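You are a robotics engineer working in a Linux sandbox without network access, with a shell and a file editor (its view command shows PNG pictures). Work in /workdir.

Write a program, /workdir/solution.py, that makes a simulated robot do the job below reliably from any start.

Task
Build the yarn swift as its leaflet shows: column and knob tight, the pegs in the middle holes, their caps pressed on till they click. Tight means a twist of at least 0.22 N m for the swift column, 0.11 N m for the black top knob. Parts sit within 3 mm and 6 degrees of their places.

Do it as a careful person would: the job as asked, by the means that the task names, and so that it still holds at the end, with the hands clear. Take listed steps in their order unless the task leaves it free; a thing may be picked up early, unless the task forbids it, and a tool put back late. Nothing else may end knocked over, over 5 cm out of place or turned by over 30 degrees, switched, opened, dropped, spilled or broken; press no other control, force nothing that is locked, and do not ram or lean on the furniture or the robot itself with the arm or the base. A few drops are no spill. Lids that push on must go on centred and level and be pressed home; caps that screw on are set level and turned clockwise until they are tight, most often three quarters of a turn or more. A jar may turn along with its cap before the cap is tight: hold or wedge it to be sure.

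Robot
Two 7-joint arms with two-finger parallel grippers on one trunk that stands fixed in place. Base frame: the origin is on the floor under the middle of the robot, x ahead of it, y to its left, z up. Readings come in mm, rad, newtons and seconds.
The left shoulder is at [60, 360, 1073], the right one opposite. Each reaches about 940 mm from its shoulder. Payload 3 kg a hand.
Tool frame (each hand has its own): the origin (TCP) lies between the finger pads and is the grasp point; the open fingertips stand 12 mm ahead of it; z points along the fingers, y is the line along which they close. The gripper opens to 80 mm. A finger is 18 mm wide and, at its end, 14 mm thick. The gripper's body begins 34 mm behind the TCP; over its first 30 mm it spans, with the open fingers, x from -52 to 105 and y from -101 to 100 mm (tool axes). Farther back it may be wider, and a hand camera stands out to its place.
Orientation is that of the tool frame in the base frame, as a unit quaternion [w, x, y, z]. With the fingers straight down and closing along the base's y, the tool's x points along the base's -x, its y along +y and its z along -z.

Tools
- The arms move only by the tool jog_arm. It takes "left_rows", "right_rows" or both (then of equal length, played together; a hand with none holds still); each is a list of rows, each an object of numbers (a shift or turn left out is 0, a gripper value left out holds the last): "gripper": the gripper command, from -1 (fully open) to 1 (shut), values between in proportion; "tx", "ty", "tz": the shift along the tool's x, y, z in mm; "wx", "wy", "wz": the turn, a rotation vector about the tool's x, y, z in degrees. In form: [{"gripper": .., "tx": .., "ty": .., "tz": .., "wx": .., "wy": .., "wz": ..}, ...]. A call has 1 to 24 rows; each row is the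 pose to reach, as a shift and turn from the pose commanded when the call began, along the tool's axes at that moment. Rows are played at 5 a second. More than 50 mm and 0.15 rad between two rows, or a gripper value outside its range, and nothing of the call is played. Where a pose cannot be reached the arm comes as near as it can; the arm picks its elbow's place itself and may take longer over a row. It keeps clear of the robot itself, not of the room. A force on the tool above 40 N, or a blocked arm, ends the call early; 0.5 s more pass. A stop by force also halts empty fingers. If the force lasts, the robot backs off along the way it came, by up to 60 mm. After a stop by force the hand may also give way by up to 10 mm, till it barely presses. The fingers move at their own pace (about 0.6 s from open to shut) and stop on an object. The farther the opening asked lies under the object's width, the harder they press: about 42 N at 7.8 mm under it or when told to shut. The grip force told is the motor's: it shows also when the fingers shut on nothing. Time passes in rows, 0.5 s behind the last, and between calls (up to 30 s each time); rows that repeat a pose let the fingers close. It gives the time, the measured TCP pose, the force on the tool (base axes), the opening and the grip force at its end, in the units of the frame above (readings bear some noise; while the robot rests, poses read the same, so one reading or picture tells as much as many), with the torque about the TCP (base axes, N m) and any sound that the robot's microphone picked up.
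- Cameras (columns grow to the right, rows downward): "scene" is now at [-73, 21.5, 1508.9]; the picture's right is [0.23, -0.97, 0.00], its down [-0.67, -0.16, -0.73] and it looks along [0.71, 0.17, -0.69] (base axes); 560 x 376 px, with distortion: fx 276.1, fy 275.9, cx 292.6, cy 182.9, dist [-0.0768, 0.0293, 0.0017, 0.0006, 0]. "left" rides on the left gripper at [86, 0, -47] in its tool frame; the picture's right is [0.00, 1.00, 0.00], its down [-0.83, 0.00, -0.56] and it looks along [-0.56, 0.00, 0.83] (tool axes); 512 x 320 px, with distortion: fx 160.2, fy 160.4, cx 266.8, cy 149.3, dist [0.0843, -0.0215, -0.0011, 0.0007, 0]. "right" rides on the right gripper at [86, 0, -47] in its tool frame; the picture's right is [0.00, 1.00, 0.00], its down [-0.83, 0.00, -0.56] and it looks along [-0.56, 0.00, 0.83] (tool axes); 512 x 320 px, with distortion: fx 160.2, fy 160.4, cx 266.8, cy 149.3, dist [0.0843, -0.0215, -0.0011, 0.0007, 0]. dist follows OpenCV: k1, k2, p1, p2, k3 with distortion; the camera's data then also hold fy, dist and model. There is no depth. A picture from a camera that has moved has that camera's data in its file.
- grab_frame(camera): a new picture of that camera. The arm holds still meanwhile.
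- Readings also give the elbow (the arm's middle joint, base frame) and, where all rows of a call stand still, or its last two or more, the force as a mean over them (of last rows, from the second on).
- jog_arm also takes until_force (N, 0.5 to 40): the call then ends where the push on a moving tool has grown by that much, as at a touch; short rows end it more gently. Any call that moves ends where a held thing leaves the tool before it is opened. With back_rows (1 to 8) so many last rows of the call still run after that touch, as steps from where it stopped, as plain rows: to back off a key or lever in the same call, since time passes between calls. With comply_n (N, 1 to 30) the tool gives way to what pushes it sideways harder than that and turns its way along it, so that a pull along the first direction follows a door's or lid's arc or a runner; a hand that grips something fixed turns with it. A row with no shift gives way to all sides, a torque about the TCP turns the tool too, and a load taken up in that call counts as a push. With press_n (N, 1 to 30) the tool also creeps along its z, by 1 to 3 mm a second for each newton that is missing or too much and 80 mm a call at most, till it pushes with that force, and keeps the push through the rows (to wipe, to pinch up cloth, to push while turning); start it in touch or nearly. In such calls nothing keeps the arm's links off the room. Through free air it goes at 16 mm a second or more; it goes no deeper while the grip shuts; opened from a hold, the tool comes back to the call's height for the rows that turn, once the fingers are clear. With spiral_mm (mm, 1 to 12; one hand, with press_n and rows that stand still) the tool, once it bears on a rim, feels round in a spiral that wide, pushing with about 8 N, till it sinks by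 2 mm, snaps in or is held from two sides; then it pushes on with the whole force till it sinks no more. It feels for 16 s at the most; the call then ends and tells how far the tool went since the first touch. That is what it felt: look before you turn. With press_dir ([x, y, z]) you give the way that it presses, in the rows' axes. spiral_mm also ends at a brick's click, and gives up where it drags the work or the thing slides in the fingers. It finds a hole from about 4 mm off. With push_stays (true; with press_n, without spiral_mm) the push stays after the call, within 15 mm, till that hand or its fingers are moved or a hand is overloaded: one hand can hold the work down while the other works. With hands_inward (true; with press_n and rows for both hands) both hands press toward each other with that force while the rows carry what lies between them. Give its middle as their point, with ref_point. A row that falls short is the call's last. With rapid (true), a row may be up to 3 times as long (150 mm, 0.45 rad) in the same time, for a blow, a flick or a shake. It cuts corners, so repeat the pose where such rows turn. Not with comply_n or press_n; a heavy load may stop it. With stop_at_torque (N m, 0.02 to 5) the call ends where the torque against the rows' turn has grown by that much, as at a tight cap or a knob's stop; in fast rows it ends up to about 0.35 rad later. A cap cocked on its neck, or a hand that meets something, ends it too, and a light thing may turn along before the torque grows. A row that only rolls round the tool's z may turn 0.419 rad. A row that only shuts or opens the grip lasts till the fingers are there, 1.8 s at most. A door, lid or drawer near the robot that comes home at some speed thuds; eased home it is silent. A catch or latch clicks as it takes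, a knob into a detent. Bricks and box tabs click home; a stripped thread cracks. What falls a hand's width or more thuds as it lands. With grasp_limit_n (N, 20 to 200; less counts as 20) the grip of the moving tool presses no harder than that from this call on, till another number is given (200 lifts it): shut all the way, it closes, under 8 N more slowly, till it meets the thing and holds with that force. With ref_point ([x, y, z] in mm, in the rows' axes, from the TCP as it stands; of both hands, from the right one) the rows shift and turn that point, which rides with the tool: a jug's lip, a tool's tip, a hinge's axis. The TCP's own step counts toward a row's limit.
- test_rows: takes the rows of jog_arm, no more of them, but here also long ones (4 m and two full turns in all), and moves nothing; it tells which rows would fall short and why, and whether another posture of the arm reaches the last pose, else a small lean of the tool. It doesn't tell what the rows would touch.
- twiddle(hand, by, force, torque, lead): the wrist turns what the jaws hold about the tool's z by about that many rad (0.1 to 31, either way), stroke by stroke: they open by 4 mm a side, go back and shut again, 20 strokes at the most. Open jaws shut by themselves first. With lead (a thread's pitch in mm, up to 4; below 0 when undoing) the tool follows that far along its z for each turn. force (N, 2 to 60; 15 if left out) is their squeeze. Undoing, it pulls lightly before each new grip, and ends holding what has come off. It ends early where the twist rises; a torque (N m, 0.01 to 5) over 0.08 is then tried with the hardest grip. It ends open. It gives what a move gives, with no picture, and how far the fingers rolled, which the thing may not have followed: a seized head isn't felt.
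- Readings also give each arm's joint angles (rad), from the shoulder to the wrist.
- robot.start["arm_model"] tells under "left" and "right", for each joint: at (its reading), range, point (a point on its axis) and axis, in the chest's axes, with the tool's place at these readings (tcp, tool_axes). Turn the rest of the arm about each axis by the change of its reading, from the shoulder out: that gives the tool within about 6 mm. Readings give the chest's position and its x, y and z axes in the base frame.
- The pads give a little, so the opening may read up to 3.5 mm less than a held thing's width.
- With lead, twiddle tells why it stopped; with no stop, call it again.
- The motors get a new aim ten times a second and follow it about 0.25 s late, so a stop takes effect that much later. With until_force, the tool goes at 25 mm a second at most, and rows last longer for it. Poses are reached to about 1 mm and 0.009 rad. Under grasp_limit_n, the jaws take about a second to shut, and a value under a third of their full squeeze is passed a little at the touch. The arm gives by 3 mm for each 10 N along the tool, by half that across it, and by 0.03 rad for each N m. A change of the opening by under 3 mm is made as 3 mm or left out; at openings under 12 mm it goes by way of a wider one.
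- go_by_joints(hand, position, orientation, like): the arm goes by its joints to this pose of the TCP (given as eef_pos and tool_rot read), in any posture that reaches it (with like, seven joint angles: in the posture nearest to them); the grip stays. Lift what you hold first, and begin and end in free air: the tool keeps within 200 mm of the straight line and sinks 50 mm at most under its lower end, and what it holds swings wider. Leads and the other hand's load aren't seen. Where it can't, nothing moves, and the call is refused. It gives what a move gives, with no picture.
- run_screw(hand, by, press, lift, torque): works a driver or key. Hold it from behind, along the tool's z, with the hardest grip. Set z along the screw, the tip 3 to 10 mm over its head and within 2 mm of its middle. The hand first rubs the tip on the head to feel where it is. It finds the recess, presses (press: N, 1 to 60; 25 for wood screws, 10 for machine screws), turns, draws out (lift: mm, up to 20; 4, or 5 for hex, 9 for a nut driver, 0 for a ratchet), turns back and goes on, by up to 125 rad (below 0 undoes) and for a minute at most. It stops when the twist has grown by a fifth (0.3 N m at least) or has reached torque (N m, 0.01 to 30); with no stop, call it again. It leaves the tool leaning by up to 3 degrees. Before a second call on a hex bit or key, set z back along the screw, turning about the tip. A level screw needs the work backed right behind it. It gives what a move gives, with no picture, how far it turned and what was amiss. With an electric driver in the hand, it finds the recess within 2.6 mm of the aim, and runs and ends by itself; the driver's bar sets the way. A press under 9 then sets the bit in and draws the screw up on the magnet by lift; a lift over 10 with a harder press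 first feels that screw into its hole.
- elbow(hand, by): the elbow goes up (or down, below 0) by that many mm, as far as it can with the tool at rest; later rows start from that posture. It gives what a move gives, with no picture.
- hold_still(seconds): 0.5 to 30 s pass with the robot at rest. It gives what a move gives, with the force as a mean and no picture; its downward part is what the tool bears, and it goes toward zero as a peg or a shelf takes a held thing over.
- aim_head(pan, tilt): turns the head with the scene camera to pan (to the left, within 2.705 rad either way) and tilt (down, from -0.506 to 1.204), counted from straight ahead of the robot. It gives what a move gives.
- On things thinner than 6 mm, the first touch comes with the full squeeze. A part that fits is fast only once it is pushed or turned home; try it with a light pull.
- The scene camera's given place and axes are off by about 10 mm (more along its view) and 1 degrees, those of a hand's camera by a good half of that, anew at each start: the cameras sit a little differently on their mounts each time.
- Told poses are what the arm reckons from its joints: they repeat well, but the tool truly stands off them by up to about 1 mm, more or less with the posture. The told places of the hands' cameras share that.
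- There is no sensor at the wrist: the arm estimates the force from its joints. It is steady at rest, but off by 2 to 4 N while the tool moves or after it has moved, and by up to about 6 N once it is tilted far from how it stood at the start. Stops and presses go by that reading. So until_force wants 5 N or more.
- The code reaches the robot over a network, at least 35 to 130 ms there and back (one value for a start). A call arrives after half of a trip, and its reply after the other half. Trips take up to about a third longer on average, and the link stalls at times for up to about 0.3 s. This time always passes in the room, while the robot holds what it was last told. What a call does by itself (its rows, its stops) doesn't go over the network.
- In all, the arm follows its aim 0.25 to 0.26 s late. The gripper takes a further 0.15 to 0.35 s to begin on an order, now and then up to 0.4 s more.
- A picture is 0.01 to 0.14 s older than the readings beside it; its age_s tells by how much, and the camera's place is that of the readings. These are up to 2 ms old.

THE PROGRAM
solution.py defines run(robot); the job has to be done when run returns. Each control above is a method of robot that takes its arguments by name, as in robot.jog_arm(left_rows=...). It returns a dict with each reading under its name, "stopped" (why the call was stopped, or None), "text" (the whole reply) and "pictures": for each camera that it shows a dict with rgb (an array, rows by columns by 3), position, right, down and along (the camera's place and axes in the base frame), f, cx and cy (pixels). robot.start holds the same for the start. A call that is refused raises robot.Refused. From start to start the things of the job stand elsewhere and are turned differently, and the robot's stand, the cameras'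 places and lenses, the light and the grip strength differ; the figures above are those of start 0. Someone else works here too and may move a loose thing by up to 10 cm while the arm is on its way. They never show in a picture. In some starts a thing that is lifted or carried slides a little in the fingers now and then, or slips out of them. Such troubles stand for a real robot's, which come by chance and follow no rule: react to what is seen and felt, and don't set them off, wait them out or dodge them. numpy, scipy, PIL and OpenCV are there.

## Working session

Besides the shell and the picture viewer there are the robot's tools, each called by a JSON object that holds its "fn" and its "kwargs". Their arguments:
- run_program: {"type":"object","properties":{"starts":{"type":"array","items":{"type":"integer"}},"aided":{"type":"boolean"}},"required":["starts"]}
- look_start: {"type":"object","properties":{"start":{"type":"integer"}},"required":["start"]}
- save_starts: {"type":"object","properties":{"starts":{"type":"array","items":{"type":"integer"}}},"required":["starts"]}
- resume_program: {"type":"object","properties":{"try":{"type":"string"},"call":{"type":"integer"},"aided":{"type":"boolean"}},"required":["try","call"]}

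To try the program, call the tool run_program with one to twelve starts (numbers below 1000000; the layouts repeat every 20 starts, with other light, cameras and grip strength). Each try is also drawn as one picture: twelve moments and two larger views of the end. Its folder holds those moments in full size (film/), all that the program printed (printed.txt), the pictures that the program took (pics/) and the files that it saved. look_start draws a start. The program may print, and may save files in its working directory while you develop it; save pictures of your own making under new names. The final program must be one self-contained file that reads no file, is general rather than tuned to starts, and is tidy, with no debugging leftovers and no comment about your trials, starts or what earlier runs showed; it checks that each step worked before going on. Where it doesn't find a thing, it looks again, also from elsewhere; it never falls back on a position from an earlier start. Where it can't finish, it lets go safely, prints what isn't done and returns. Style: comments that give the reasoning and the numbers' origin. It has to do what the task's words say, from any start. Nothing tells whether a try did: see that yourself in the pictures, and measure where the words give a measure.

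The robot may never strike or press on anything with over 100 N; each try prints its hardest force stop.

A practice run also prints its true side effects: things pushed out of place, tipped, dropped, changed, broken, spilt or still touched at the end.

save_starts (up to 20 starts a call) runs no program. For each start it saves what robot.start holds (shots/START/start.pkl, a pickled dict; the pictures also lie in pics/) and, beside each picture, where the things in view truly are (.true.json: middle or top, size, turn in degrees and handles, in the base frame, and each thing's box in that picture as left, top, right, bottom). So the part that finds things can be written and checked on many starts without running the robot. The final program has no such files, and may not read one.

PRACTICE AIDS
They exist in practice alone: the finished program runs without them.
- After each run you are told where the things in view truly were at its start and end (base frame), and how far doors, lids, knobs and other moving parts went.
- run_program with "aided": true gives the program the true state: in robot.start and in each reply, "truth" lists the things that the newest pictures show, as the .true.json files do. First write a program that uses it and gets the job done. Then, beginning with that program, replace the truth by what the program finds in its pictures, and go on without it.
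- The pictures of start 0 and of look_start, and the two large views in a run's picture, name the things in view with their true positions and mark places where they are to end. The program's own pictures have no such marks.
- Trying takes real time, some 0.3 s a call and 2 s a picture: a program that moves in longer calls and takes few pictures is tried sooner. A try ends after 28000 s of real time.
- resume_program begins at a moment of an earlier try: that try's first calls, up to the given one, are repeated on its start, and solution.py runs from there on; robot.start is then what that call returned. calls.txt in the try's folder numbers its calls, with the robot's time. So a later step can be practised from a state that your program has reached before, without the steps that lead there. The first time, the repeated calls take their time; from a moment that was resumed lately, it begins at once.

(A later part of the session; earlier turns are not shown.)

{"fn": "run_program", "kwargs": {"starts": [100,104,108,111,105,112], "aided": true}}

```text
start 100: the program ran to its end; ended at 69 s after 42 calls; force stops 0; side effects: none; picture: runs/023_start100/film.png
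truly, at the start (base frame, mm): studded swift foot middle [769.0, 238.0, 762.0], turned -93.0 degrees; cross foot middle [708.0, 55.0, 756.0], turned -3.0 degrees; white bearing ring middle [684.0, 258.0, 748.0], turned 171.0 degrees; brass washer middle [853.0, 336.0, 747.0], turned -160.0 degrees; pale swift arm middle [757.0, 399.0, 755.0], turned -1.0 degrees; dark swift arm middle [785.0, 500.0, 755.0], turned -2.0 degrees; skein peg middle [630.0, -11.0, 791.0], turned -90.0 degrees; skein peg middle [672.0, -11.0, 791.0], turned -90.0 degrees; skein peg middle [714.0, -11.0, 791.0], turned -90.0 degrees; skein peg middle [756.0, -11.0, 791.0], turned -90.0 degrees; swift column middle [849.0, 219.0, 785.0], turned -177.0 degrees; black top knob middle [853.0, 124.0, 757.0], turned 175.0 degrees; green peg cap middle [630.0, -67.0, 754.0], turned -38.0 degrees; green peg cap middle [752.0, -55.0, 754.0], turned -97.0 degrees; green peg cap middle [866.0, -49.0, 754.0], turned -98.0 degrees; green peg cap middle [895.0, 64.0, 754.0], turned 88.0 degrees
truly, at the end (base frame, mm): studded swift foot middle [769.0, 238.0, 762.0], turned -93.0 degrees; cross foot middle [708.0, 55.0, 756.0], turned -3.0 degrees; white bearing ring middle [684.0, 258.0, 748.0], turned 171.0 degrees; brass washer middle [853.0, 336.0, 747.0], turned -160.0 degrees; pale swift arm middle [757.0, 399.0, 755.0], turned -1.0 degrees; dark swift arm middle [785.0, 500.0, 755.0], turned -2.0 degrees; skein peg middle [630.0, -11.0, 791.0], turned -90.0 degrees; skein peg middle [672.0, -11.0, 791.0], turned -90.0 degrees; skein peg middle [714.0, -11.0, 791.0], turned -90.0 degrees; skein peg middle [756.0, -11.0, 791.0], turned -90.0 degrees; swift column middle [849.0, 219.0,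 785.0], turned -177.0 degrees; black top knob middle [853.0, 124.0, 757.0], turned 175.0 degrees; green peg cap middle [630.0, -67.0, 754.0], turned -38.0 degrees; green peg cap middle [752.0, -55.0, 754.0], turned -97.0 degrees; green peg cap middle [866.0, -49.0, 754.0], turned -98.0 degrees; green peg cap middle [895.0, 64.0, 754.0], turned 88.0 degrees

start 104: the program ran to its end; ended at 68 s after 42 calls; force stops 0; side effects: none; picture: runs/023_start104/film.png
truly, at the start (base frame, mm): studded swift foot middle [631.0, 14.0, 762.0], turned 176.0 degrees; cross foot middle [477.0, -51.0, 756.0], turned -43.0 degrees; white bearing ring middle [768.0, 234.0, 748.0], turned 56.0 degrees; brass washer middle [814.0, 205.0, 747.0], turned 65.0 degrees; pale swift arm middle [718.0, 131.0, 755.0], turned -45.0 degrees; dark swift arm middle [760.0, 173.0, 755.0], turned -45.0 degrees; skein peg middle [369.0, -48.0, 791.0], turned -137.0 degrees; skein peg middle [398.0, -79.0, 791.0], turned -137.0 degrees; skein peg middle [426.0, -110.0, 791.0], turned -137.0 degrees; skein peg middle [455.0, -141.0, 791.0], turned -137.0 degrees; swift column middle [413.0, -178.0, 785.0], turned 9.0 degrees; black top knob middle [465.0, -229.0, 757.0], turned 62.0 degrees; green peg cap middle [289.0, -112.0, 754.0], turned 61.0 degrees; green peg cap middle [338.0, -156.0, 754.0], turned 154.0 degrees; green peg cap middle [498.0, -315.0, 754.0], turned 59.0 degrees; green peg cap middle [581.0, -184.0, 754.0], turned -105.0 degrees
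truly, at the end (base frame, mm): studded swift foot middle [631.0, 14.0, 762.0], turned 176.0 degrees; cross foot middle [477.0, -51.0, 756.0], turned -43.0 degrees; white bearing ring middle [768.0, 234.0, 748.0], turned 56.0 degrees; brass washer middle [814.0, 205.0, 747.0], turned 65.0 degrees; pale swift arm middle [718.0, 131.0, 755.0], turned -45.0 degrees; dark swift arm middle [760.0, 173.0, 755.0], turned -45.0 degrees; skein peg middle [369.0, -48.0, 791.0], turned -137.0 degrees; skein peg middle [398.0, -79.0, 791.0], turned -137.0 degrees; skein peg middle [426.0, -110.0, 791.0], turned -137.0 degrees; skein peg middle [455.0, -141.0, 791.0], turned -137.0 degrees; swift column middle [413.0, -178.0, 785.0], turned 9.0 degrees; black top knob middle [465.0, -229.0, 757.0], turned 62.0 degrees; green peg cap middle [289.0, -112.0, 754.0], turned 61.0 degrees; green peg cap middle [338.0, -156.0, 754.0], turned 154.0 degrees; green peg cap middle [498.0, -315.0, 754.0], turned 59.0 degrees; green peg cap middle [581.0, -184.0, 754.0], turned -105.0 degrees

start 108: the program ran to its end; ended at 68 s after 43 calls; force stops 0; side effects: none; picture: runs/023_start108/film.png
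truly, at the start (base frame, mm): studded swift foot middle [760.0, 73.0, 762.0], turned -138.0 degrees; cross foot middle [634.0, -41.0, 756.0], turned -46.0 degrees; white bearing ring middle [674.0, 153.0, 748.0], turned 137.0 degrees; brass washer middle [634.0, 190.0, 747.0], turned -159.0 degrees; pale swift arm middle [867.0, 212.0, 755.0], turned -46.0 degrees; dark swift arm middle [930.0, 266.0, 755.0], turned -34.0 degrees; skein peg middle [503.0, -9.0, 791.0], turned -130.0 degrees; skein peg middle [535.0, -36.0, 791.0], turned -130.0 degrees; skein peg middle [568.0, -63.0, 791.0], turned -130.0 degrees; skein peg middle [600.0, -90.0, 791.0], turned -130.0 degrees; swift column middle [717.0, -261.0, 785.0], turned -154.0 degrees; black top knob middle [542.0, -167.0, 757.0], turned 67.0 degrees; green peg cap middle [582.0, 104.0, 754.0], turned 91.0 degrees; green peg cap middle [430.0, -3.0, 754.0], turned -164.0 degrees; green peg cap middle [754.0, -21.0, 754.0], turned -10.0 degrees; green peg cap middle [660.0, -165.0, 754.0], turned 19.0 degrees
truly, at the end (base frame, mm): studded swift foot middle [760.0, 73.0, 762.0], turned -138.0 degrees; cross foot middle [634.0, -41.0, 756.0], turned -46.0 degrees; white bearing ring middle [674.0, 153.0, 748.0], turned 137.0 degrees; brass washer middle [634.0, 190.0, 747.0], turned -159.0 degrees; pale swift arm middle [867.0, 212.0, 755.0], turned -46.0 degrees; dark swift arm middle [930.0, 266.0, 755.0], turned -34.0 degrees; skein peg middle [503.0, -9.0, 791.0], turned -130.0 degrees; skein peg middle [535.0, -36.0, 791.0], turned -130.0 degrees; skein peg middle [568.0, -63.0, 791.0], turned -130.0 degrees; skein peg middle [600.0, -90.0, 791.0], turned -130.0 degrees; swift column middle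 [717.0, -261.0, 785.0], turned -154.0 degrees; black top knob middle [542.0, -167.0, 757.0], turned 67.0 degrees; green peg cap middle [582.0, 104.0, 754.0], turned 91.0 degrees; green peg cap middle [430.0, -3.0, 754.0], turned -164.0 degrees; green peg cap middle [754.0, -21.0, 754.0], turned -10.0 degrees; green peg cap middle [660.0, -165.0, 754.0], turned 19.0 degrees

start 111: the program ran to its end; ended at 68 s after 43 calls; force stops 0; side effects: none; picture: runs/023_start111/film.png
truly, at the start (base frame, mm): studded swift foot middle [646.0, 179.0, 762.0], turned -122.0 degrees; cross foot middle [611.0, -28.0, 756.0], turned -47.0 degrees; white bearing ring middle [786.0, 57.0, 748.0], turned -150.0 degrees; brass washer middle [765.0, -2.0, 747.0], turned -57.0 degrees; pale swift arm middle [846.0, 211.0, 755.0], turned -48.0 degrees; dark swift arm middle [911.0, 268.0, 755.0], turned -53.0 degrees; skein peg middle [503.0, -1.0, 791.0], turned -137.0 degrees; skein peg middle [532.0, -31.0, 791.0], turned -137.0 degrees; skein peg middle [561.0, -62.0, 791.0], turned -137.0 degrees; skein peg middle [589.0, -93.0, 791.0], turned -137.0 degrees; swift column middle [725.0, -275.0, 785.0], turned 138.0 degrees; black top knob middle [667.0, -232.0, 757.0], turned -127.0 degrees; green peg cap middle [443.0, -48.0, 754.0], turned 149.0 degrees; green peg cap middle [483.0, -108.0, 754.0], turned -108.0 degrees; green peg cap middle [693.0, 64.0, 754.0], turned -157.0 degrees; green peg cap middle [567.0, -170.0, 754.0], turned -128.0 degrees
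truly, at the end (base frame, mm): studded swift foot middle [646.0, 179.0, 762.0], turned -122.0 degrees; cross foot middle [611.0, -28.0, 756.0], turned -47.0 degrees; white bearing ring middle [786.0, 57.0, 748.0], turned -150.0 degrees; brass washer middle [765.0, -2.0, 747.0], turned -57.0 degrees; pale swift arm middle [846.0, 211.0, 755.0], turned -48.0 degrees; dark swift arm middle [911.0, 268.0, 755.0], turned -53.0 degrees; skein peg middle [503.0, -1.0, 791.0], turned -137.0 degrees; skein peg middle [532.0, -31.0, 791.0], turned -137.0 degrees; skein peg middle [561.0, -62.0, 791.0], turned -137.0 degrees; skein peg middle [589.0, -93.0, 791.0], turned -137.0 degrees; swift column middle [725.0, -275.0, 785.0], turned 138.0 degrees; black top knob middle [667.0, -232.0, 757.0], turned -127.0 degrees; green peg cap middle [443.0, -48.0, 754.0], turned 149.0 degrees; green peg cap middle [483.0, -108.0, 754.0], turned -108.0 degrees; green peg cap middle [693.0, 64.0, 754.0], turned -157.0 degrees; green peg cap middle [567.0, -170.0, 754.0], turned -128.0 degrees

start 105: the program ran to its end; ended at 68 s after 43 calls; force stops 0; side effects: none; picture: runs/023_start105/film.png
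truly, at the start (base frame, mm): studded swift foot middle [685.0, 63.0, 762.0], turned -179.0 degrees; cross foot middle [676.0, -90.0, 756.0], turned 25.0 degrees; white bearing ring middle [716.0, 122.0, 748.0], turned 158.0 degrees; brass washer middle [637.0, 142.0, 747.0], turned 4.0 degrees; pale swift arm middle [715.0, 200.0, 755.0], turned 0.0 degrees; dark swift arm middle [790.0, 300.0, 755.0], turned 5.0 degrees; skein peg middle [581.0, -190.0, 791.0], turned -95.0 degrees; skein peg middle [622.0, -194.0, 791.0], turned -95.0 degrees; skein peg middle [664.0, -198.0, 791.0], turned -95.0 degrees; skein peg middle [706.0, -202.0, 791.0], turned -95.0 degrees; swift column middle [789.0, -196.0, 785.0], turned 123.0 degrees; black top knob middle [895.0, -214.0, 757.0], turned -157.0 degrees; green peg cap middle [589.0, -294.0, 754.0], turned -51.0 degrees; green peg cap middle [656.0, -273.0, 754.0], turned 174.0 degrees; green peg cap middle [733.0, -286.0, 754.0], turned -170.0 degrees; green peg cap middle [844.0, -40.0, 754.0], turned 131.0 degrees
truly, at the end (base frame, mm): studded swift foot middle [685.0, 63.0, 762.0], turned -179.0 degrees; cross foot middle [676.0, -90.0, 756.0], turned 25.0 degrees; white bearing ring middle [716.0, 122.0, 748.0], turned 158.0 degrees; brass washer middle [637.0, 142.0, 747.0], turned 4.0 degrees; pale swift arm middle [715.0, 200.0, 755.0], turned 0.0 degrees; dark swift arm middle [790.0, 300.0, 755.0], turned 5.0 degrees; skein peg middle [581.0, -190.0, 791.0], turned -95.0 degrees; skein peg middle [622.0, -194.0, 791.0], turned -95.0 degrees; skein peg middle [664.0, -198.0, 791.0], turned -95.0 degrees; skein peg middle [706.0, -202.0, 791.0], turned -95.0 degrees; swift column middle [789.0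, -196.0, 785.0], turned 123.0 degrees; black top knob middle [895.0, -214.0, 757.0], turned -157.0 degrees; green peg cap middle [589.0, -294.0, 754.0], turned -51.0 degrees; green peg cap middle [656.0, -273.0, 754.0], turned 174.0 degrees; green peg cap middle [733.0, -286.0, 754.0], turned -170.0 degrees; green peg cap middle [844.0, -40.0, 754.0], turned 131.0 degrees

start 112: the program ran to its end; ended at 72 s after 42 calls; force stops 0; side effects: none; picture: runs/023_start112/film.png
truly, at the start (base frame, mm): studded swift foot middle [687.0, 10.0, 762.0], turned -99.0 degrees; cross foot middle [660.0, -149.0, 756.0], turned -2.0 degrees; white bearing ring middle [565.0, 24.0, 748.0], turned 41.0 degrees; brass washer middle [747.0, 319.0, 747.0], turned 146.0 degrees; pale swift arm middle [714.0, 199.0, 755.0], turned 6.0 degrees; dark swift arm middle [706.0, 264.0, 755.0], turned 2.0 degrees; skein peg middle [582.0, -207.0, 791.0], turned -90.0 degrees; skein peg middle [624.0, -207.0, 791.0], turned -90.0 degrees; skein peg middle [666.0, -207.0, 791.0], turned -90.0 degrees; skein peg middle [708.0, -207.0, 791.0], turned -90.0 degrees; swift column middle [718.0, -282.0, 785.0], turned -78.0 degrees; black top knob middle [761.0, -82.0, 757.0], turned -76.0 degrees; green peg cap middle [554.0, -277.0, 754.0], turned -9.0 degrees; green peg cap middle [615.0, -264.0, 754.0], turned -74.0 degrees; green peg cap middle [845.0, -85.0, 754.0], turned 19.0 degrees; green peg cap middle [846.0, -227.0, 754.0], turned -161.0 degrees
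truly, at the end (base frame, mm): studded swift foot middle [687.0, 10.0, 762.0], turned -99.0 degrees; cross foot middle [660.0, -149.0, 756.0], turned -2.0 degrees; white bearing ring middle [565.0, 24.0, 748.0], turned 41.0 degrees; brass washer middle [747.0, 319.0, 747.0], turned 146.0 degrees; pale swift arm middle [714.0, 199.0, 755.0], turned 6.0 degrees; dark swift arm middle [706.0, 264.0, 755.0], turned 2.0 degrees; skein peg middle [582.0, -207.0, 791.0], turned -90.0 degrees; skein peg middle [624.0, -207.0, 791.0], turned -90.0 degrees; skein peg middle [666.0, -207.0, 791.0], turned -90.0 degrees; skein peg middle [708.0, -207.0, 791.0], turned -90.0 degrees; swift column middle [718.0, -282.0, 785.0], turned -78.0 degrees; black top knob middle [761.0, -82.0, 757.0], turned -76.0 degrees; green peg cap middle [554.0, -277.0, 754.0], turned -9.0 degrees; green peg cap middle [615.0, -264.0, 754.0], turned -74.0 degrees; green peg cap middle [845.0, -85.0, 754.0], turned 19.0 degrees; green peg cap middle [846.0, -227.0, 754.0], turned -161.0 degrees
```

```bash
cd /workdir && ls runs | tail -6; cat runs/*start100/out.txt | cut -c1-200; grep -H -A1 "^grip\|^begin" runs/*start1??/out.txt | cut -c1-150;  grep "^end\|skip\|hand" runs/*start1??/out.txt
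```

```text
023_start100
023_start104
023_start105
023_start108
023_start111
023_start112
begin 1798104239.4003184 [505.0, 348.3, 1037.2] [550.6, -157.5, 1002.4]
left 90 500 250 q6 0.94 q7 -0.01 [-0.019, 0.215, -0.005, 1.995, 0.0, 0.935, -0.016] [-0.  0.  0.] err 0.3
left 110 270 250 q6 1.01 q7 0.35 [0.234, 0.384, 0.119, 1.751, -0.058, 1.011, 0.382] [ -4. -10.   1.] err 1.1
left 230 420 200 q6 1.09 q7 0.09 [0.051, 0.717, 0.051, 1.335, -0.037, 1.091, 0.113] [-0. -5. -0.] err 0.5
left 160 430 135 q6 0.81 q7 1.57 [0.265, 0.592, -0.206, 1.749, 0.164, 0.819, 1.468] [ 2. 28.  2.] err 0.3
left 160 430 135 q6 0.81 q7 0.00 [0.023, 0.583, 0.068, 1.749, -0.058, 0.812, 0.035] [-1. -9.  1.] err 0.5
left 160 430 135 q6 0.81 q7 -1.57 [-0.229, 0.611, 0.349, 1.747, -0.269, 0.827, -1.407] [ -4. -48.   6.] err 0.8
left 160 430 135 q6 0.81 q7 -3.14 [-0.456, 0.693, 0.621, 1.726, -0.499, 0.888, -2.845] [ -7. -89.  19.] err 0.4
right 90 150 250 q6 1.13 q7 0.57 [0.438, 0.579, 0.176, 1.443, -0.108, 1.134, 0.627] [-10.  16.   0.] err 0.7
right 110 330 250 q6 1.30 q7 0.74 [0.634, 0.82, 0.19, 1.04, -0.145, 1.299, 0.796] [-12.  12.   1.] err 0.5
right 260 90 200 q6 1.21 q7 0.39 [0.321, 0.888, 0.134, 1.049, -0.103, 1.213, 0.435] [-5. 12.  1.] err 1.4
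right 150 200 135 q6 1.12 q7 1.57 [0.597, 0.979, -0.016, 1.047, 0.012, 1.117, 1.566] [ 1. -1. -0.] err 1.4
right 150 200 135 q6 1.11 q7 -0.00 [0.452, 0.986, 0.229, 1.054, -0.211, 1.121, 0.086] [-13.  19.   3.] err 0.5
right 150 200 135 q6 1.11 q7 -1.57 [0.325, 1.026, 0.456, 1.044, -0.426, 1.155, -1.403] [-25.  37.  10.] err 0.5
right 150 200 135 q6 1.10 q7 -3.14 [0.22, 1.08, 0.658, 1.044, -0.618, 1.19, -2.904] [-35.  53.  21.] err 0.4
time_s: 59.3
left_eef_pos: [350.1, 469.6, 1040.0]
left_tool_rot: [0.001, -0.002, 1.0, 0.001]
left_ft (-2.00384172168442, array([ 0.00013784,  0.00720554, -0.        ]))
time_s: 60.8
left_eef_pos: [350.4, 469.9, 1039.7]
left_tool_rot: [0.001, -0.002, 1.0, 0.001]
left_ft_force: [-0.5, 0.4, -1.1]
left_wrist_torque: [-0.13, -0.06, 0.08]
left_opening: 80.1
left_grip_force: 0.0
left_joint angles: [-0.894, -0.845, 0.517, 2.806, 0.417, 1.141, -0.71]
left_elbow: [-25.9, 187.0, 1336.0]
right_eef_pos: [401.9, -301.5, 1040.1]
right_tool_rot: [0.0, 0.994, 0.112, -0.002]
right_ft_force: [-0.7, 0.4, 0.0]
right_wrist_torque: [-0.19, 0.08, -0.11]
right_opening: 80.1
right_grip_force: 0.1
right_joint angles: [-1.351, -1.724, 1.033, 2.59, 1.175, 1.977, 2.075]
right_elbow: [59.9, -33.1, 1067.1]
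right hand out of reach, approached as far as the arm can: row 3 (row 3: joint 2, 7 at its end (1 is at the shoulder); short by 1.0 mm and 0.087 rad)
right joints allow a turn about the tool's z of: [0.0, -6.283]
chest position: [0.2, -0.1, 1073.1]
chest axes: [[1.0, 0.0001, -0.0002], [-0.0001, 1.0, 0.0], [0.0002, 0.0, 1.0]]
head pan, tilt: [0.171, 0.744] (-2.9171870235952846, array([-0.00044774,  0.00397369,  0.        ]))
(-1.9062099495335187, array([ 0.00326174,  0.00231723, -0.        ]))
grip 21.9
21.1
end 1798104294.519003 55.11891198158264 68.9
runs/023_start100/out.txt:begin 1798104239.4003184 [505.0, 348.3, 1037.2] [550.6, -157.5, 1002.4]
runs/023_start100/out.txt-left 90 500 250 q6 0.94 q7 -0.01 [-0.019, 0.215, -0.005, 1.995, 0.0, 0.935, -0.016] [-0.  0.  0.] err 0.3
--
runs/023_start100/out.txt:grip 21.9
runs/023_start100/out.txt-21.1
--
runs/023_start104/out.txt:begin 1798104261.4025297 [568.7, 186.4, 1072.3] [411.4, -257.5, 1077.9]
runs/023_start104/out.txt-left 90 500 250 q6 0.93 q7 -0.48 [0.195, 0.211, 0.106, 2.0, -0.031, 0.935, -0.457] [-2. -6.  0.] err 0.5
--
runs/023_start104/out.txt:grip 25.5
runs/023_start104/out.txt-24.9
--
runs/023_start105/out.txt:begin 1798104242.184434 [653.9, 225.9, 1037.1] [436.1, -290.3, 1020.9]
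runs/023_start105/out.txt-left 90 500 250 q6 0.90 q7 0.36 [0.215, 0.143, 0.119, 2.096, -0.023, 0.902, 0.38] [-1. -5.  0.] err 0.7
--
runs/023_start105/out.txt:grip 29.7
runs/023_start105/out.txt-26.2
--
runs/023_start108/out.txt:begin 1798104240.4527805 [508.6, 256.3, 1017.2] [629.9, -302.7, 1050.8]
runs/023_start108/out.txt-left 90 500 250 q6 1.06 q7 -0.67 [0.031, 0.469, 0.096, 1.616, -0.051, 1.063, -0.641] [-1. -9. -0.] err 1.0
--
runs/023_start108/out.txt:grip 21.6
runs/023_start108/out.txt-32.8
--
runs/023_start111/out.txt:begin 1798104238.145749 [619.7, 208.3, 992.1] [554.7, -276.3, 1042.4]
runs/023_start111/out.txt-left 90 500 250 q6 1.15 q7 -0.64 [0.045, 0.614, 0.127, 1.384, -0.082, 1.152, -0.6] [ -2. -13.   1.] err 0.4
--
runs/023_start111/out.txt:grip 20.2
runs/023_start111/out.txt-19.2
--
runs/023_start112/out.txt:begin 1798104267.6439188 [685.5, 130.3, 991.5] [587.8, -364.9, 988.3]
runs/023_start112/out.txt-left 90 500 250 q6 0.90 q7 0.30 [0.244, 0.147, 0.075, 2.091, -0.012, 0.897, 0.307] [-1. -3. -0.] err 0.6
--
runs/023_start112/out.txt:grip 25.0
runs/023_start112/out.txt-26.2
runs/023_start100/out.txt:right hand out of reach, approached as far as the arm can: row 3 (row 3: joint 2, 7 at its end (1 is at the shoulder); short by 1.0 mm and 0.087 rad)
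runs/023_start100/out.txt:end 1798104294.519003 55.11891198158264 68.9
runs/023_start104/out.txt:right hand out of reach, approached as far as the arm can: row 1 (row 1: joint 3, 7 at its end (1 is at the shoulder); short by 1.0 mm and 0.332 rad)
runs/023_start104/out.txt:end 1798104310.6366694 49.23437690734863 68.1
runs/023_start105/out.txt:right hand out of reach, approached as far as the arm can: row 3 (row 3: joint 2, 7 at its end (1 is at the shoulder); short by 0.0 mm and 0.087 rad)
runs/023_start105/out.txt:end 1798104295.2786174 53.09448575973511 67.8
runs/023_start108/out.txt:right hand out of reach, approached as far as the arm can: row 1 (row 1: joint 3, 7 at its end (1 is at the shoulder); short by 1.0 mm and 0.332 rad)
runs/023_start108/out.txt:end 1798104295.972075 55.51950478553772 67.9
runs/023_start111/out.txt:right hand out of reach, approached as far as the arm can: row 1 (row 1: joint 3, 7 at its end (1 is at the shoulder); short by 1.0 mm and 0.332 rad)
runs/023_start111/out.txt:end 1798104292.717975 54.572463274002075 67.8
runs/023_start112/out.txt:right hand out of reach, approached as far as the arm can: row 3 (row 3: joint 2, 7 at its end (1 is at the shoulder); short by 1.0 mm and 0.087 rad)
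runs/023_start112/out.txt:end 1798104318.7504814 51.106767892837524 71.5
```

```bash
cd /workdir && ls && ls src dev && cat src/a_head.py src/c_view.py src/e_table.py
```

```text
dev
pics
runs
shots
solution.py
src
start0
view
dev:
__pycache__
build.sh
cal0.py
cal6.pkl
corners.pkl
corners.py
far.py
lay.py
logv.py
m2.py
m3.py
meas.py
mont.py
nb.py
nb2.py
o.sh
plan_all.py
reach.py
sol.py
t_table.py
truth.py
v0.py
x2.py
xlib.py

src:
a_head.py
c_view.py
e_table.py
g_arm.py
"""Builds the yarn swift in the order of its leaflet.

Lengths are in mm and angles in rad.  A pose is a 4x4 matrix in the robot's base frame.
"""
import itertools
import math

import cv2
import numpy as np
from scipy.spatial.transform import Rotation

HANDS = ("left", "right")
UP = np.array([0.0, 0.0, 1.0])
DEG = math.pi / 180

# The bench, measured in rectified pictures.  Its frame has the origin at the front right
# corner of the top, x toward the wall and y to the left.
TABLE_Z = 745.0
TABLE_DEPTH, TABLE_WIDTH = 500.0, 670.0
LEAFLET_X, LEAFLET_Y, LEAFLET_LEAN, LEAFLET_LENGTH = 371.0, (139.0, 561.0), 14 * DEG, 308.0


class Trouble(Exception):
    """A step did not work out; the message says what was seen or felt."""


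# ---------------------------------------------------------------------------- geometry

def unit(v):
    return v / (np.linalg.norm(v, axis=-1, keepdims=True) + 1e-12)


def heading(angle):
    return np.array([math.cos(angle), math.sin(angle), 0.0])


def wrap(angle, period=2 * math.pi):
    return (angle + period / 2) % period - period / 2


def rot(vector):
    """Rotation matrix of a rotation vector."""
    return cv2.Rodrigues(np.asarray(vector, float))[0]


def rotvec(matrix):
    return Rotation.from_matrix(matrix[:3, :3]).as_rotvec()


def pose(position=(0, 0, 0), rotation=None):
    m = np.eye(4)
    m[:3, 3] = position
    if rotation is not None:
        m[:3, :3] = rotation
    return m


def flat(x, y, yaw=0.0, z=TABLE_Z):
    """Pose of something that stands upright."""
    return pose((x, y, z), rot(UP * yaw))


def inv(m):
    return pose(-m[:3, :3].T @ m[:3, 3], m[:3, :3].T)


def apply(m, points):
    return np.asarray(points, float) @ m[:3, :3].T + m[:3, 3]


def shifted(m, shift):
    return pose(m[:3, 3] + shift, m[:3, :3])


def raised(m, height):
    return shifted(m, UP * height)


def yaw_of(m):
    return math.atan2(m[1, 0], m[0, 0])


def tilt_of(m):
    return math.acos(np.clip(m[2, 2], -1, 1))


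def apart(a, b):
    """Level distance between two poses."""
    return float(np.linalg.norm(a[:2, 3] - b[:2, 3]))


# ---------------------------------------------------------------------------- pictures

# Nominal seat of a hand's camera in the tool frame (columns: right, down, along).
_S, _C = math.sin(34.2 * DEG), math.cos(34.2 * DEG)
NOMINAL_MOUNT = pose((85.9, 0, -47.5), np.array([[0, 1, 0], [-_C, 0, -_S], [-_S, 0, _C]]).T)


def segments_hit_box(start, ends, low, high):
    """Which segments from one start to many ends pass through an axis-aligned box."""
    step = ends - start
    step = np.where(np.abs(step) < 1e-9, 1e-9, step)
    a, b = (np.asarray(low) - start) / step, (np.asarray(high) - start) / step
    enter, leave = np.minimum(a, b).max(-1), np.maximum(a, b).min(-1)
    return (enter < leave) & (enter < 1) & (leave > 0)


class View:
    """One picture and where it was taken from.  A hand's camera is placed by the tool's pose
    and the hand's calibrated mount, so a better mount corrects older pictures too."""

    def __init__(self, picture, hand=None):
        self.rgb = picture["rgb"].astype(np.float32)
        self.lens = (picture["f"], picture.get("fy", picture["f"]), picture["cx"], picture["cy"])
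        self.dist = tuple(picture.get("dist", (0, 0, 0, 0, 0)))
        self.told = pose(picture["position"],
                         np.array([picture[k] for k in ("right", "down", "along")]).T)
        self.hand = hand
        if hand is not None:
            self.tool, self.opening = hand.pose.copy(), hand.opening
        self.white = None

    @property
    def camera(self):
        return self.told if self.hand is None else self.tool @ self.hand.mount

    def pixels(self, q):
        """Pixels of points given in the camera's frame, and which lie in the picture."""
        fx, fy, cx, cy = self.lens
        k1, k2, p1, p2, k3 = self.dist
        depth = np.maximum(q[..., 2], 1.0)
        x, y = q[..., 0] / depth, q[..., 1] / depth
        r2 = x * x + y * y
        # The lens model folds back beyond about 60 degrees off the axis.
        inside = (q[..., 2] > 10) & (r2 < 2.9)
        r2 = np.minimum(r2, 4)
        bend = 1 + r2 * (k1 + r2 * (k2 + r2 * k3))
        u = (x * bend + 2 * p1 * x * y + p2 * (r2 + 2 * x * x)) * fx + cx
        v = (y * bend + p1 * (r2 + 2 * y * y) + 2 * p2 * x * y) * fy + cy
        rows, columns = self.rgb.shape[:2]
        inside &= (u > 2) & (v > 2) & (u < columns - 3) & (v < rows - 3)
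        return np.stack([u, v], -1), inside

    def project(self, points):
        return self.pixels(apply(inv(self.camera), points))

    def sample(self, uv, image=None):
        uv = np.clip(uv, -9, 2000).astype(np.float32)
        return cv2.remap(self.rgb if image is None else image, uv[..., 0], uv[..., 1],
                         cv2.INTER_LINEAR, borderMode=cv2.BORDER_REPLICATE)

    def behind_hand(self, points):
        """Which points the camera's own fingers or palm hide."""
        hidden = np.zeros(points.shape[:-1], bool)
        if self.hand is None:
            return hidden
        eye, ends, half = self.hand.mount[:3, 3], apply(inv(self.tool), points), self.opening / 2
        for side in (1, -1):
            mirror = np.array([1, side, 1])
            for low, high in (((-10.5, half - 0.5, -9), (10.5, half + 17, 13.5)),
                              ((-12, half + 2, -22), (12, half + 25, -5)),
                              ((-13, half - 2, -40), (13, half + 29, -20))):
                hidden |= segments_hit_box(eye * mirror, ends * mirror, low, high)
        return hidden | segments_hit_box(eye, ends, (-35, -105, -100), (35, 105, -32))

    def rectify(self, points, image=None):
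        """The picture resampled at a grid of points, and where that is valid."""
        uv, inside = self.project(points)
        return self.sample(uv, image), inside & ~self.behind_hand(points)


def plane_grid(frame, x_range, y_range, step, height=0.0):
    """Points on a level plane of a frame; rows follow its x and columns its y."""
    x, y = np.meshgrid(np.arange(*x_range, step), np.arange(*y_range, step), indexing="ij")
    return apply(frame, np.stack([x, y, np.full_like(x, height, float)], -1))


# ---------------------------------------------------------------------------- finding the bench

def bench_candidates(views, count=3):
    """Likeliest poses of the bench, with their scores.  The pictures are flattened onto the
    top's plane, where its front and side edges and the leaflet's foot form a known figure."""
    step, half = 5.0, 900.0
    centre = np.array([700.0, 100.0])
    grid = plane_grid(flat(*centre), (-half, half), (-half, half), step)
    size = grid.shape[0]
    fields, cover = np.zeros((size, size, 5), np.float32), np.zeros((size, size), np.float32)
    for view in views:
        image, valid = view.rectify(grid, cv2.GaussianBlur(np.log(view.rgb + 12), (0, 0), 0.7))
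        valid = cv2.erode(valid.astype(np.uint8), np.ones((3, 3))).astype(np.float32)
        gx, gy = (cv2.Sobel(image, cv2.CV_32F, *d).mean(-1) / 8 for d in ((0, 1), (1, 0)))
        # Faint and strong edges count nearly alike: the light varies a great deal.
        power = gx * gx + gy * gy + 0.025 ** 2
        grey = np.exp(-(np.ptp(image, axis=-1) / 0.35) ** 2) * 0.025 ** 2 / power
        layers = [(gx * gx - gy * gy) / power, 2 * gx * gy / power,
                  gx / np.sqrt(power + 0.06 ** 2), gy / np.sqrt(power + 0.06 ** 2), grey]
        fields += np.stack(layers, -1) * valid[..., None]
        cover += valid
    fields /= np.maximum(cover, 1.5)[..., None]

    def mean_over(image, x_range, y_range):
        """For each place of the bench's corner, the mean over a box of the bench's frame."""
        (x0, x1), (y0, y1) = ([int(round(v / step)) for v in r] for r in (x_range, y_range))
        mean = cv2.blur(image, (y1 - y0 + 1, x1 - x0 + 1), anchor=(0, 0),
                        borderType=cv2.BORDER_CONSTANT)
        return np.roll(mean, (-x0, -y0), (0, 1))

    found = []
    for yaw in np.arange(-70, 70.1, 1.5) * DEG:
        c, s = math.cos(yaw), math.sin(yaw)
        middle = size / 2
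        warp = np.array([[c, s, middle * (1 - c - s)], [-s, c, middle * (1 - c + s)]])
        f = [cv2.warpAffine(fields[..., k], warp, (size, size), flags=cv2.WARP_INVERSE_MAP
                            | cv2.INTER_LINEAR) for k in range(5)]
        across = f[0] * math.cos(2 * yaw) + f[1] * math.sin(2 * yaw)
        front, side = (cv2.blur(m, (3, 3)) for m in (across, -across))
        foot = cv2.blur(f[2] * c + f[3] * s, (3, 3))
        score = (mean_over(front, (0, 0), (0, TABLE_WIDTH))
                 + 2 * mean_over(foot, (LEAFLET_X, LEAFLET_X), LEAFLET_Y)
                 + mean_over(side, (0, 450), (0, 0))
                 + mean_over(side, (0, 450), (TABLE_WIDTH, TABLE_WIDTH))
                 + mean_over(f[4], (10, LEAFLET_X - 10), (10, TABLE_WIDTH - 10)))
        score = score[:-int(TABLE_DEPTH / step), :-int(TABLE_WIDTH / step)]
        i, j = np.unravel_index(score.argmax(), score.shape)
        corner = centre + rot(UP * yaw)[:2, :2] @ (np.array([i, j]) * step - half)
        found.append((float(score[i, j]), flat(*corner, yaw)))
    best = []
    for score, frame in sorted(found, key=lambda item: -item[0]):
        if all(apart(frame, other) > 90 for _, other in best):
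            best.append((score, frame))
    return best[:count]
```

```bash
cd /workdir && cat src/g_arm.py
```

```text
# ---------------------------------------------------------------------------- the arms

DOWN = np.diag([-1.0, 1.0, -1.0])
# From the arm model: shoulder to elbow, elbow to wrist, wrist to the tool's axis, along that
# axis to the TCP, and the angle between the elbow-wrist line and the forearm's own axis.
UPPER_ARM, FOREARM, WRIST_OFFSET, TOOL_LENGTH, FOREARM_KINK = 326.6, 392.8, 88.0, 207.0, 0.211
ROLL_MIDDLE, ROLL_HALF_RANGE = -0.785, 2.862
ROW_TURN, ROW_ROLL = 0.14, 0.40    # just under jog_arm's limits for one row


def tool_pose(position, yaw, tilt=0.0):
    """Fingers down with the camera facing along `yaw`; a positive tilt raises the camera."""
    return pose(position, rot(UP * yaw) @ rot((0, tilt, 0)) @ DOWN)


def yaw_and_lean(m):
    """A tool's orientation as a turn about the vertical and then a lean (rotation vector)."""
    axis = np.cross(-UP, m[:3, 2])
    lean = unit(axis) * math.atan2(np.linalg.norm(axis), -m[2, 2])
    level = rot(-lean) @ m[:3, :3]
    return math.atan2(-level[1, 0], -level[0, 0]), lean


def dot(a, b):
    return (a * b).sum(-1, keepdims=True)


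class Hand:
    """One arm: what it can reach, its readings and its elementary moves."""

    def __init__(self, robot, name):
        self.robot, self.name = robot, name
        self.side = 1 if name == "left" else -1
        self.shoulder = np.array([60.0, 360.0 * self.side, 1073.0])
        self.mount = NOMINAL_MOUNT.copy()
        self.read(robot.start)
        self.aim = self.pose.copy()    # the commanded pose, from which jog_arm's rows count

    def posture(self, poses):
        """Wrist and elbow places, the wrist's bend and the last joint's roll, elbow up."""
        x, z = poses[..., :3, 0], poses[..., :3, 2]
        flange = poses[..., :3, 3] - TOOL_LENGTH * z - self.shoulder
        offset = in_plane = unit(np.cross(z, np.cross(UP, unit(flange * (1, 1, 0)))))
        for _ in range(3):
            wrist = flange - WRIST_OFFSET * offset
            span, along = np.linalg.norm(wrist, axis=-1, keepdims=True), unit(wrist)
            up = unit(UP - along[..., 2:] * along)
            angle = np.arccos(np.clip((FOREARM ** 2 + span ** 2 - UPPER_ARM ** 2)
                                      / (2 * FOREARM * span), -1, 1))
            axis = np.cos(angle + FOREARM_KINK) * along - np.sin(angle + FOREARM_KINK) * up
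            across = axis - dot(axis, z) * z
            sign = np.where(dot(across, in_plane) < 0, -1, 1)
            offset = unit(sign * across + 0.1 * in_plane)
        elbow = wrist - FOREARM * (np.cos(angle) * along - np.sin(angle) * up)
        bend = sign * np.arccos(np.clip(dot(axis, z), -1, 1))
        roll = self.side * np.arctan2(dot(np.cross(offset, x), z), -dot(offset, x))
        return (wrist + self.shoulder, elbow + self.shoulder, bend[..., 0],
                wrap(roll[..., 0] - ROLL_MIDDLE))

    def reaches(self, poses, slack=0.0, roll_margin=0.2):
        """Which poses lie within reach, `slack` short of the stretched arm."""
        wrist, _, bend, roll = self.posture(poses)
        span = np.linalg.norm(wrist - self.shoulder, axis=-1)
        return ((span < UPPER_ARM + FOREARM - slack) & (span > 240) & (bend > -0.4) & (bend < 2.8)
                & (np.abs(roll) < ROLL_HALF_RANGE - roll_margin))

    def bearing(self, point):
        return math.atan2(point[1] - self.shoulder[1], point[0] - self.shoulder[0])

    def between(self, start, end, step):
        """Poses along a straight move that eases in and out.  The hand turns the way round
        that its last joint allows."""
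        (yaw, lean), (end_yaw, end_lean) = yaw_and_lean(start), yaw_and_lean(end)
        rolls = self.posture(np.array([start, end]))[3]
        expected = (self.side * (rolls[1] - rolls[0])
                    + wrap(self.bearing(end[:3, 3]) - self.bearing(start[:3, 3])))
        turn = expected + wrap(end_yaw - yaw - expected)
        shift = end[:3, 3] - start[:3, 3]
        rows = max(np.linalg.norm(shift) / step,
                   math.hypot(turn, np.linalg.norm(end_lean - lean)) / ROW_TURN)
        steps = [1.0] if rows <= 0.5 else [0.5] + [1.0] * math.ceil(rows - 1) + [0.5]
        return [pose(start[:3, 3] + f * shift,
                     rot(lean + f * (end_lean - lean)) @ rot(UP * (yaw + f * turn)) @ DOWN)
                for f in np.cumsum(steps) / sum(steps)]

    def read(self, reply):
        w, *xyz = reply[self.name + "_tool_rot"]
        self.pose = pose(reply[self.name + "_eef_pos"], Rotation.from_quat([*xyz, w]).as_matrix())
        self.opening = reply[self.name + "_opening"]
        self.force = np.array(reply[self.name + "_ft_force"], float)
        self.twist = reply[self.name + "_wrist_torque"][2]
        self.elbow = np.array(reply[self.name + "_elbow"], float)
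        self.stopped, self.text = reply["stopped"], reply["text"]

    def send(self, rows, **options):
        self.read(self.robot.jog_arm(**{self.name + "_rows": rows}, **options))

    def play(self, poses, width=None, **options):
        """Goes through the poses; False if the robot stopped on the way."""
        while poses:
            # 21 rows keep the turn of one call under half a revolution.
            batch, poses = poses[:21], poses[21:]
            rows = []
            for step in inv(self.aim) @ np.array(batch):
                values = [*step[:3, 3], *rotvec(step) / DEG]
                rows.append(dict(zip(("tx", "ty", "tz", "wx", "wy", "wz"), map(float, values))))
            if width is not None:
                rows[0]["gripper"] = 1 - width / 40
            self.send(rows, **options)
            self.aim = self.pose.copy() if self.stopped else batch[-1]
            if self.stopped:
                return False
        return True

    def error(self, goal):
        """Distance from a pose, with a degree counted as a millimetre."""
        off = inv(goal) @ self.pose
        return max(np.linalg.norm(off[:3, 3]), np.linalg.norm(rotvec(off)) / DEG)

    def move(self, *goals, step=40.0, width=None, **options):
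        """A move through free air by straight legs; raises Trouble if it doesn't get there."""
        poses = []
        for start, end in zip((self.aim, *goals), goals):
            poses += self.between(start, end, step)
        for _ in range(3):
            if not self.play(poses, width, **options):
                raise Trouble(f"the {self.name} hand was stopped: {self.stopped}")
            if self.error(goals[-1]) < 2.0:
                # The arm rests within half a millimetre of its aim, either way, so leaning the
                # reckoned aim toward the readings averages both the scatter and the drift out.
                off = inv(self.aim) @ self.pose
                self.aim = self.aim @ pose(0.3 * off[:3, 3], rot(0.3 * rotvec(off)))
                return
            self.aim = self.pose.copy()
            poses = self.between(self.aim, goals[-1], min(step, 15.0))
            poses.append(poses[-1])
        raise Trouble(f"the {self.name} hand fell short by {self.error(goals[-1]):.0f} mm")

    def roll(self, angle, advance=0.0, row=ROW_ROLL, **options):
        """Turns about the tool's axis (clockwise from above) and advances along it."""
        count = math.ceil(abs(angle) / row)
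        self.send([{"wz": angle / DEG * k / count, "tz": advance * k / count}
                   for k in range(1, count + 1)], **options)
        self.aim = self.aim @ pose((0, 0, advance), rot(UP * angle))
        if self.stopped or "press_n" in options:
            self.aim = self.pose.copy()

    def grip(self, width=0.0, limit=200.0):
        self.send([{"gripper": 1 - width / 40}], grasp_limit_n=limit)

    def look(self):
        return View(self.robot.grab_frame(camera=self.name)["pictures"][self.name], self)
```

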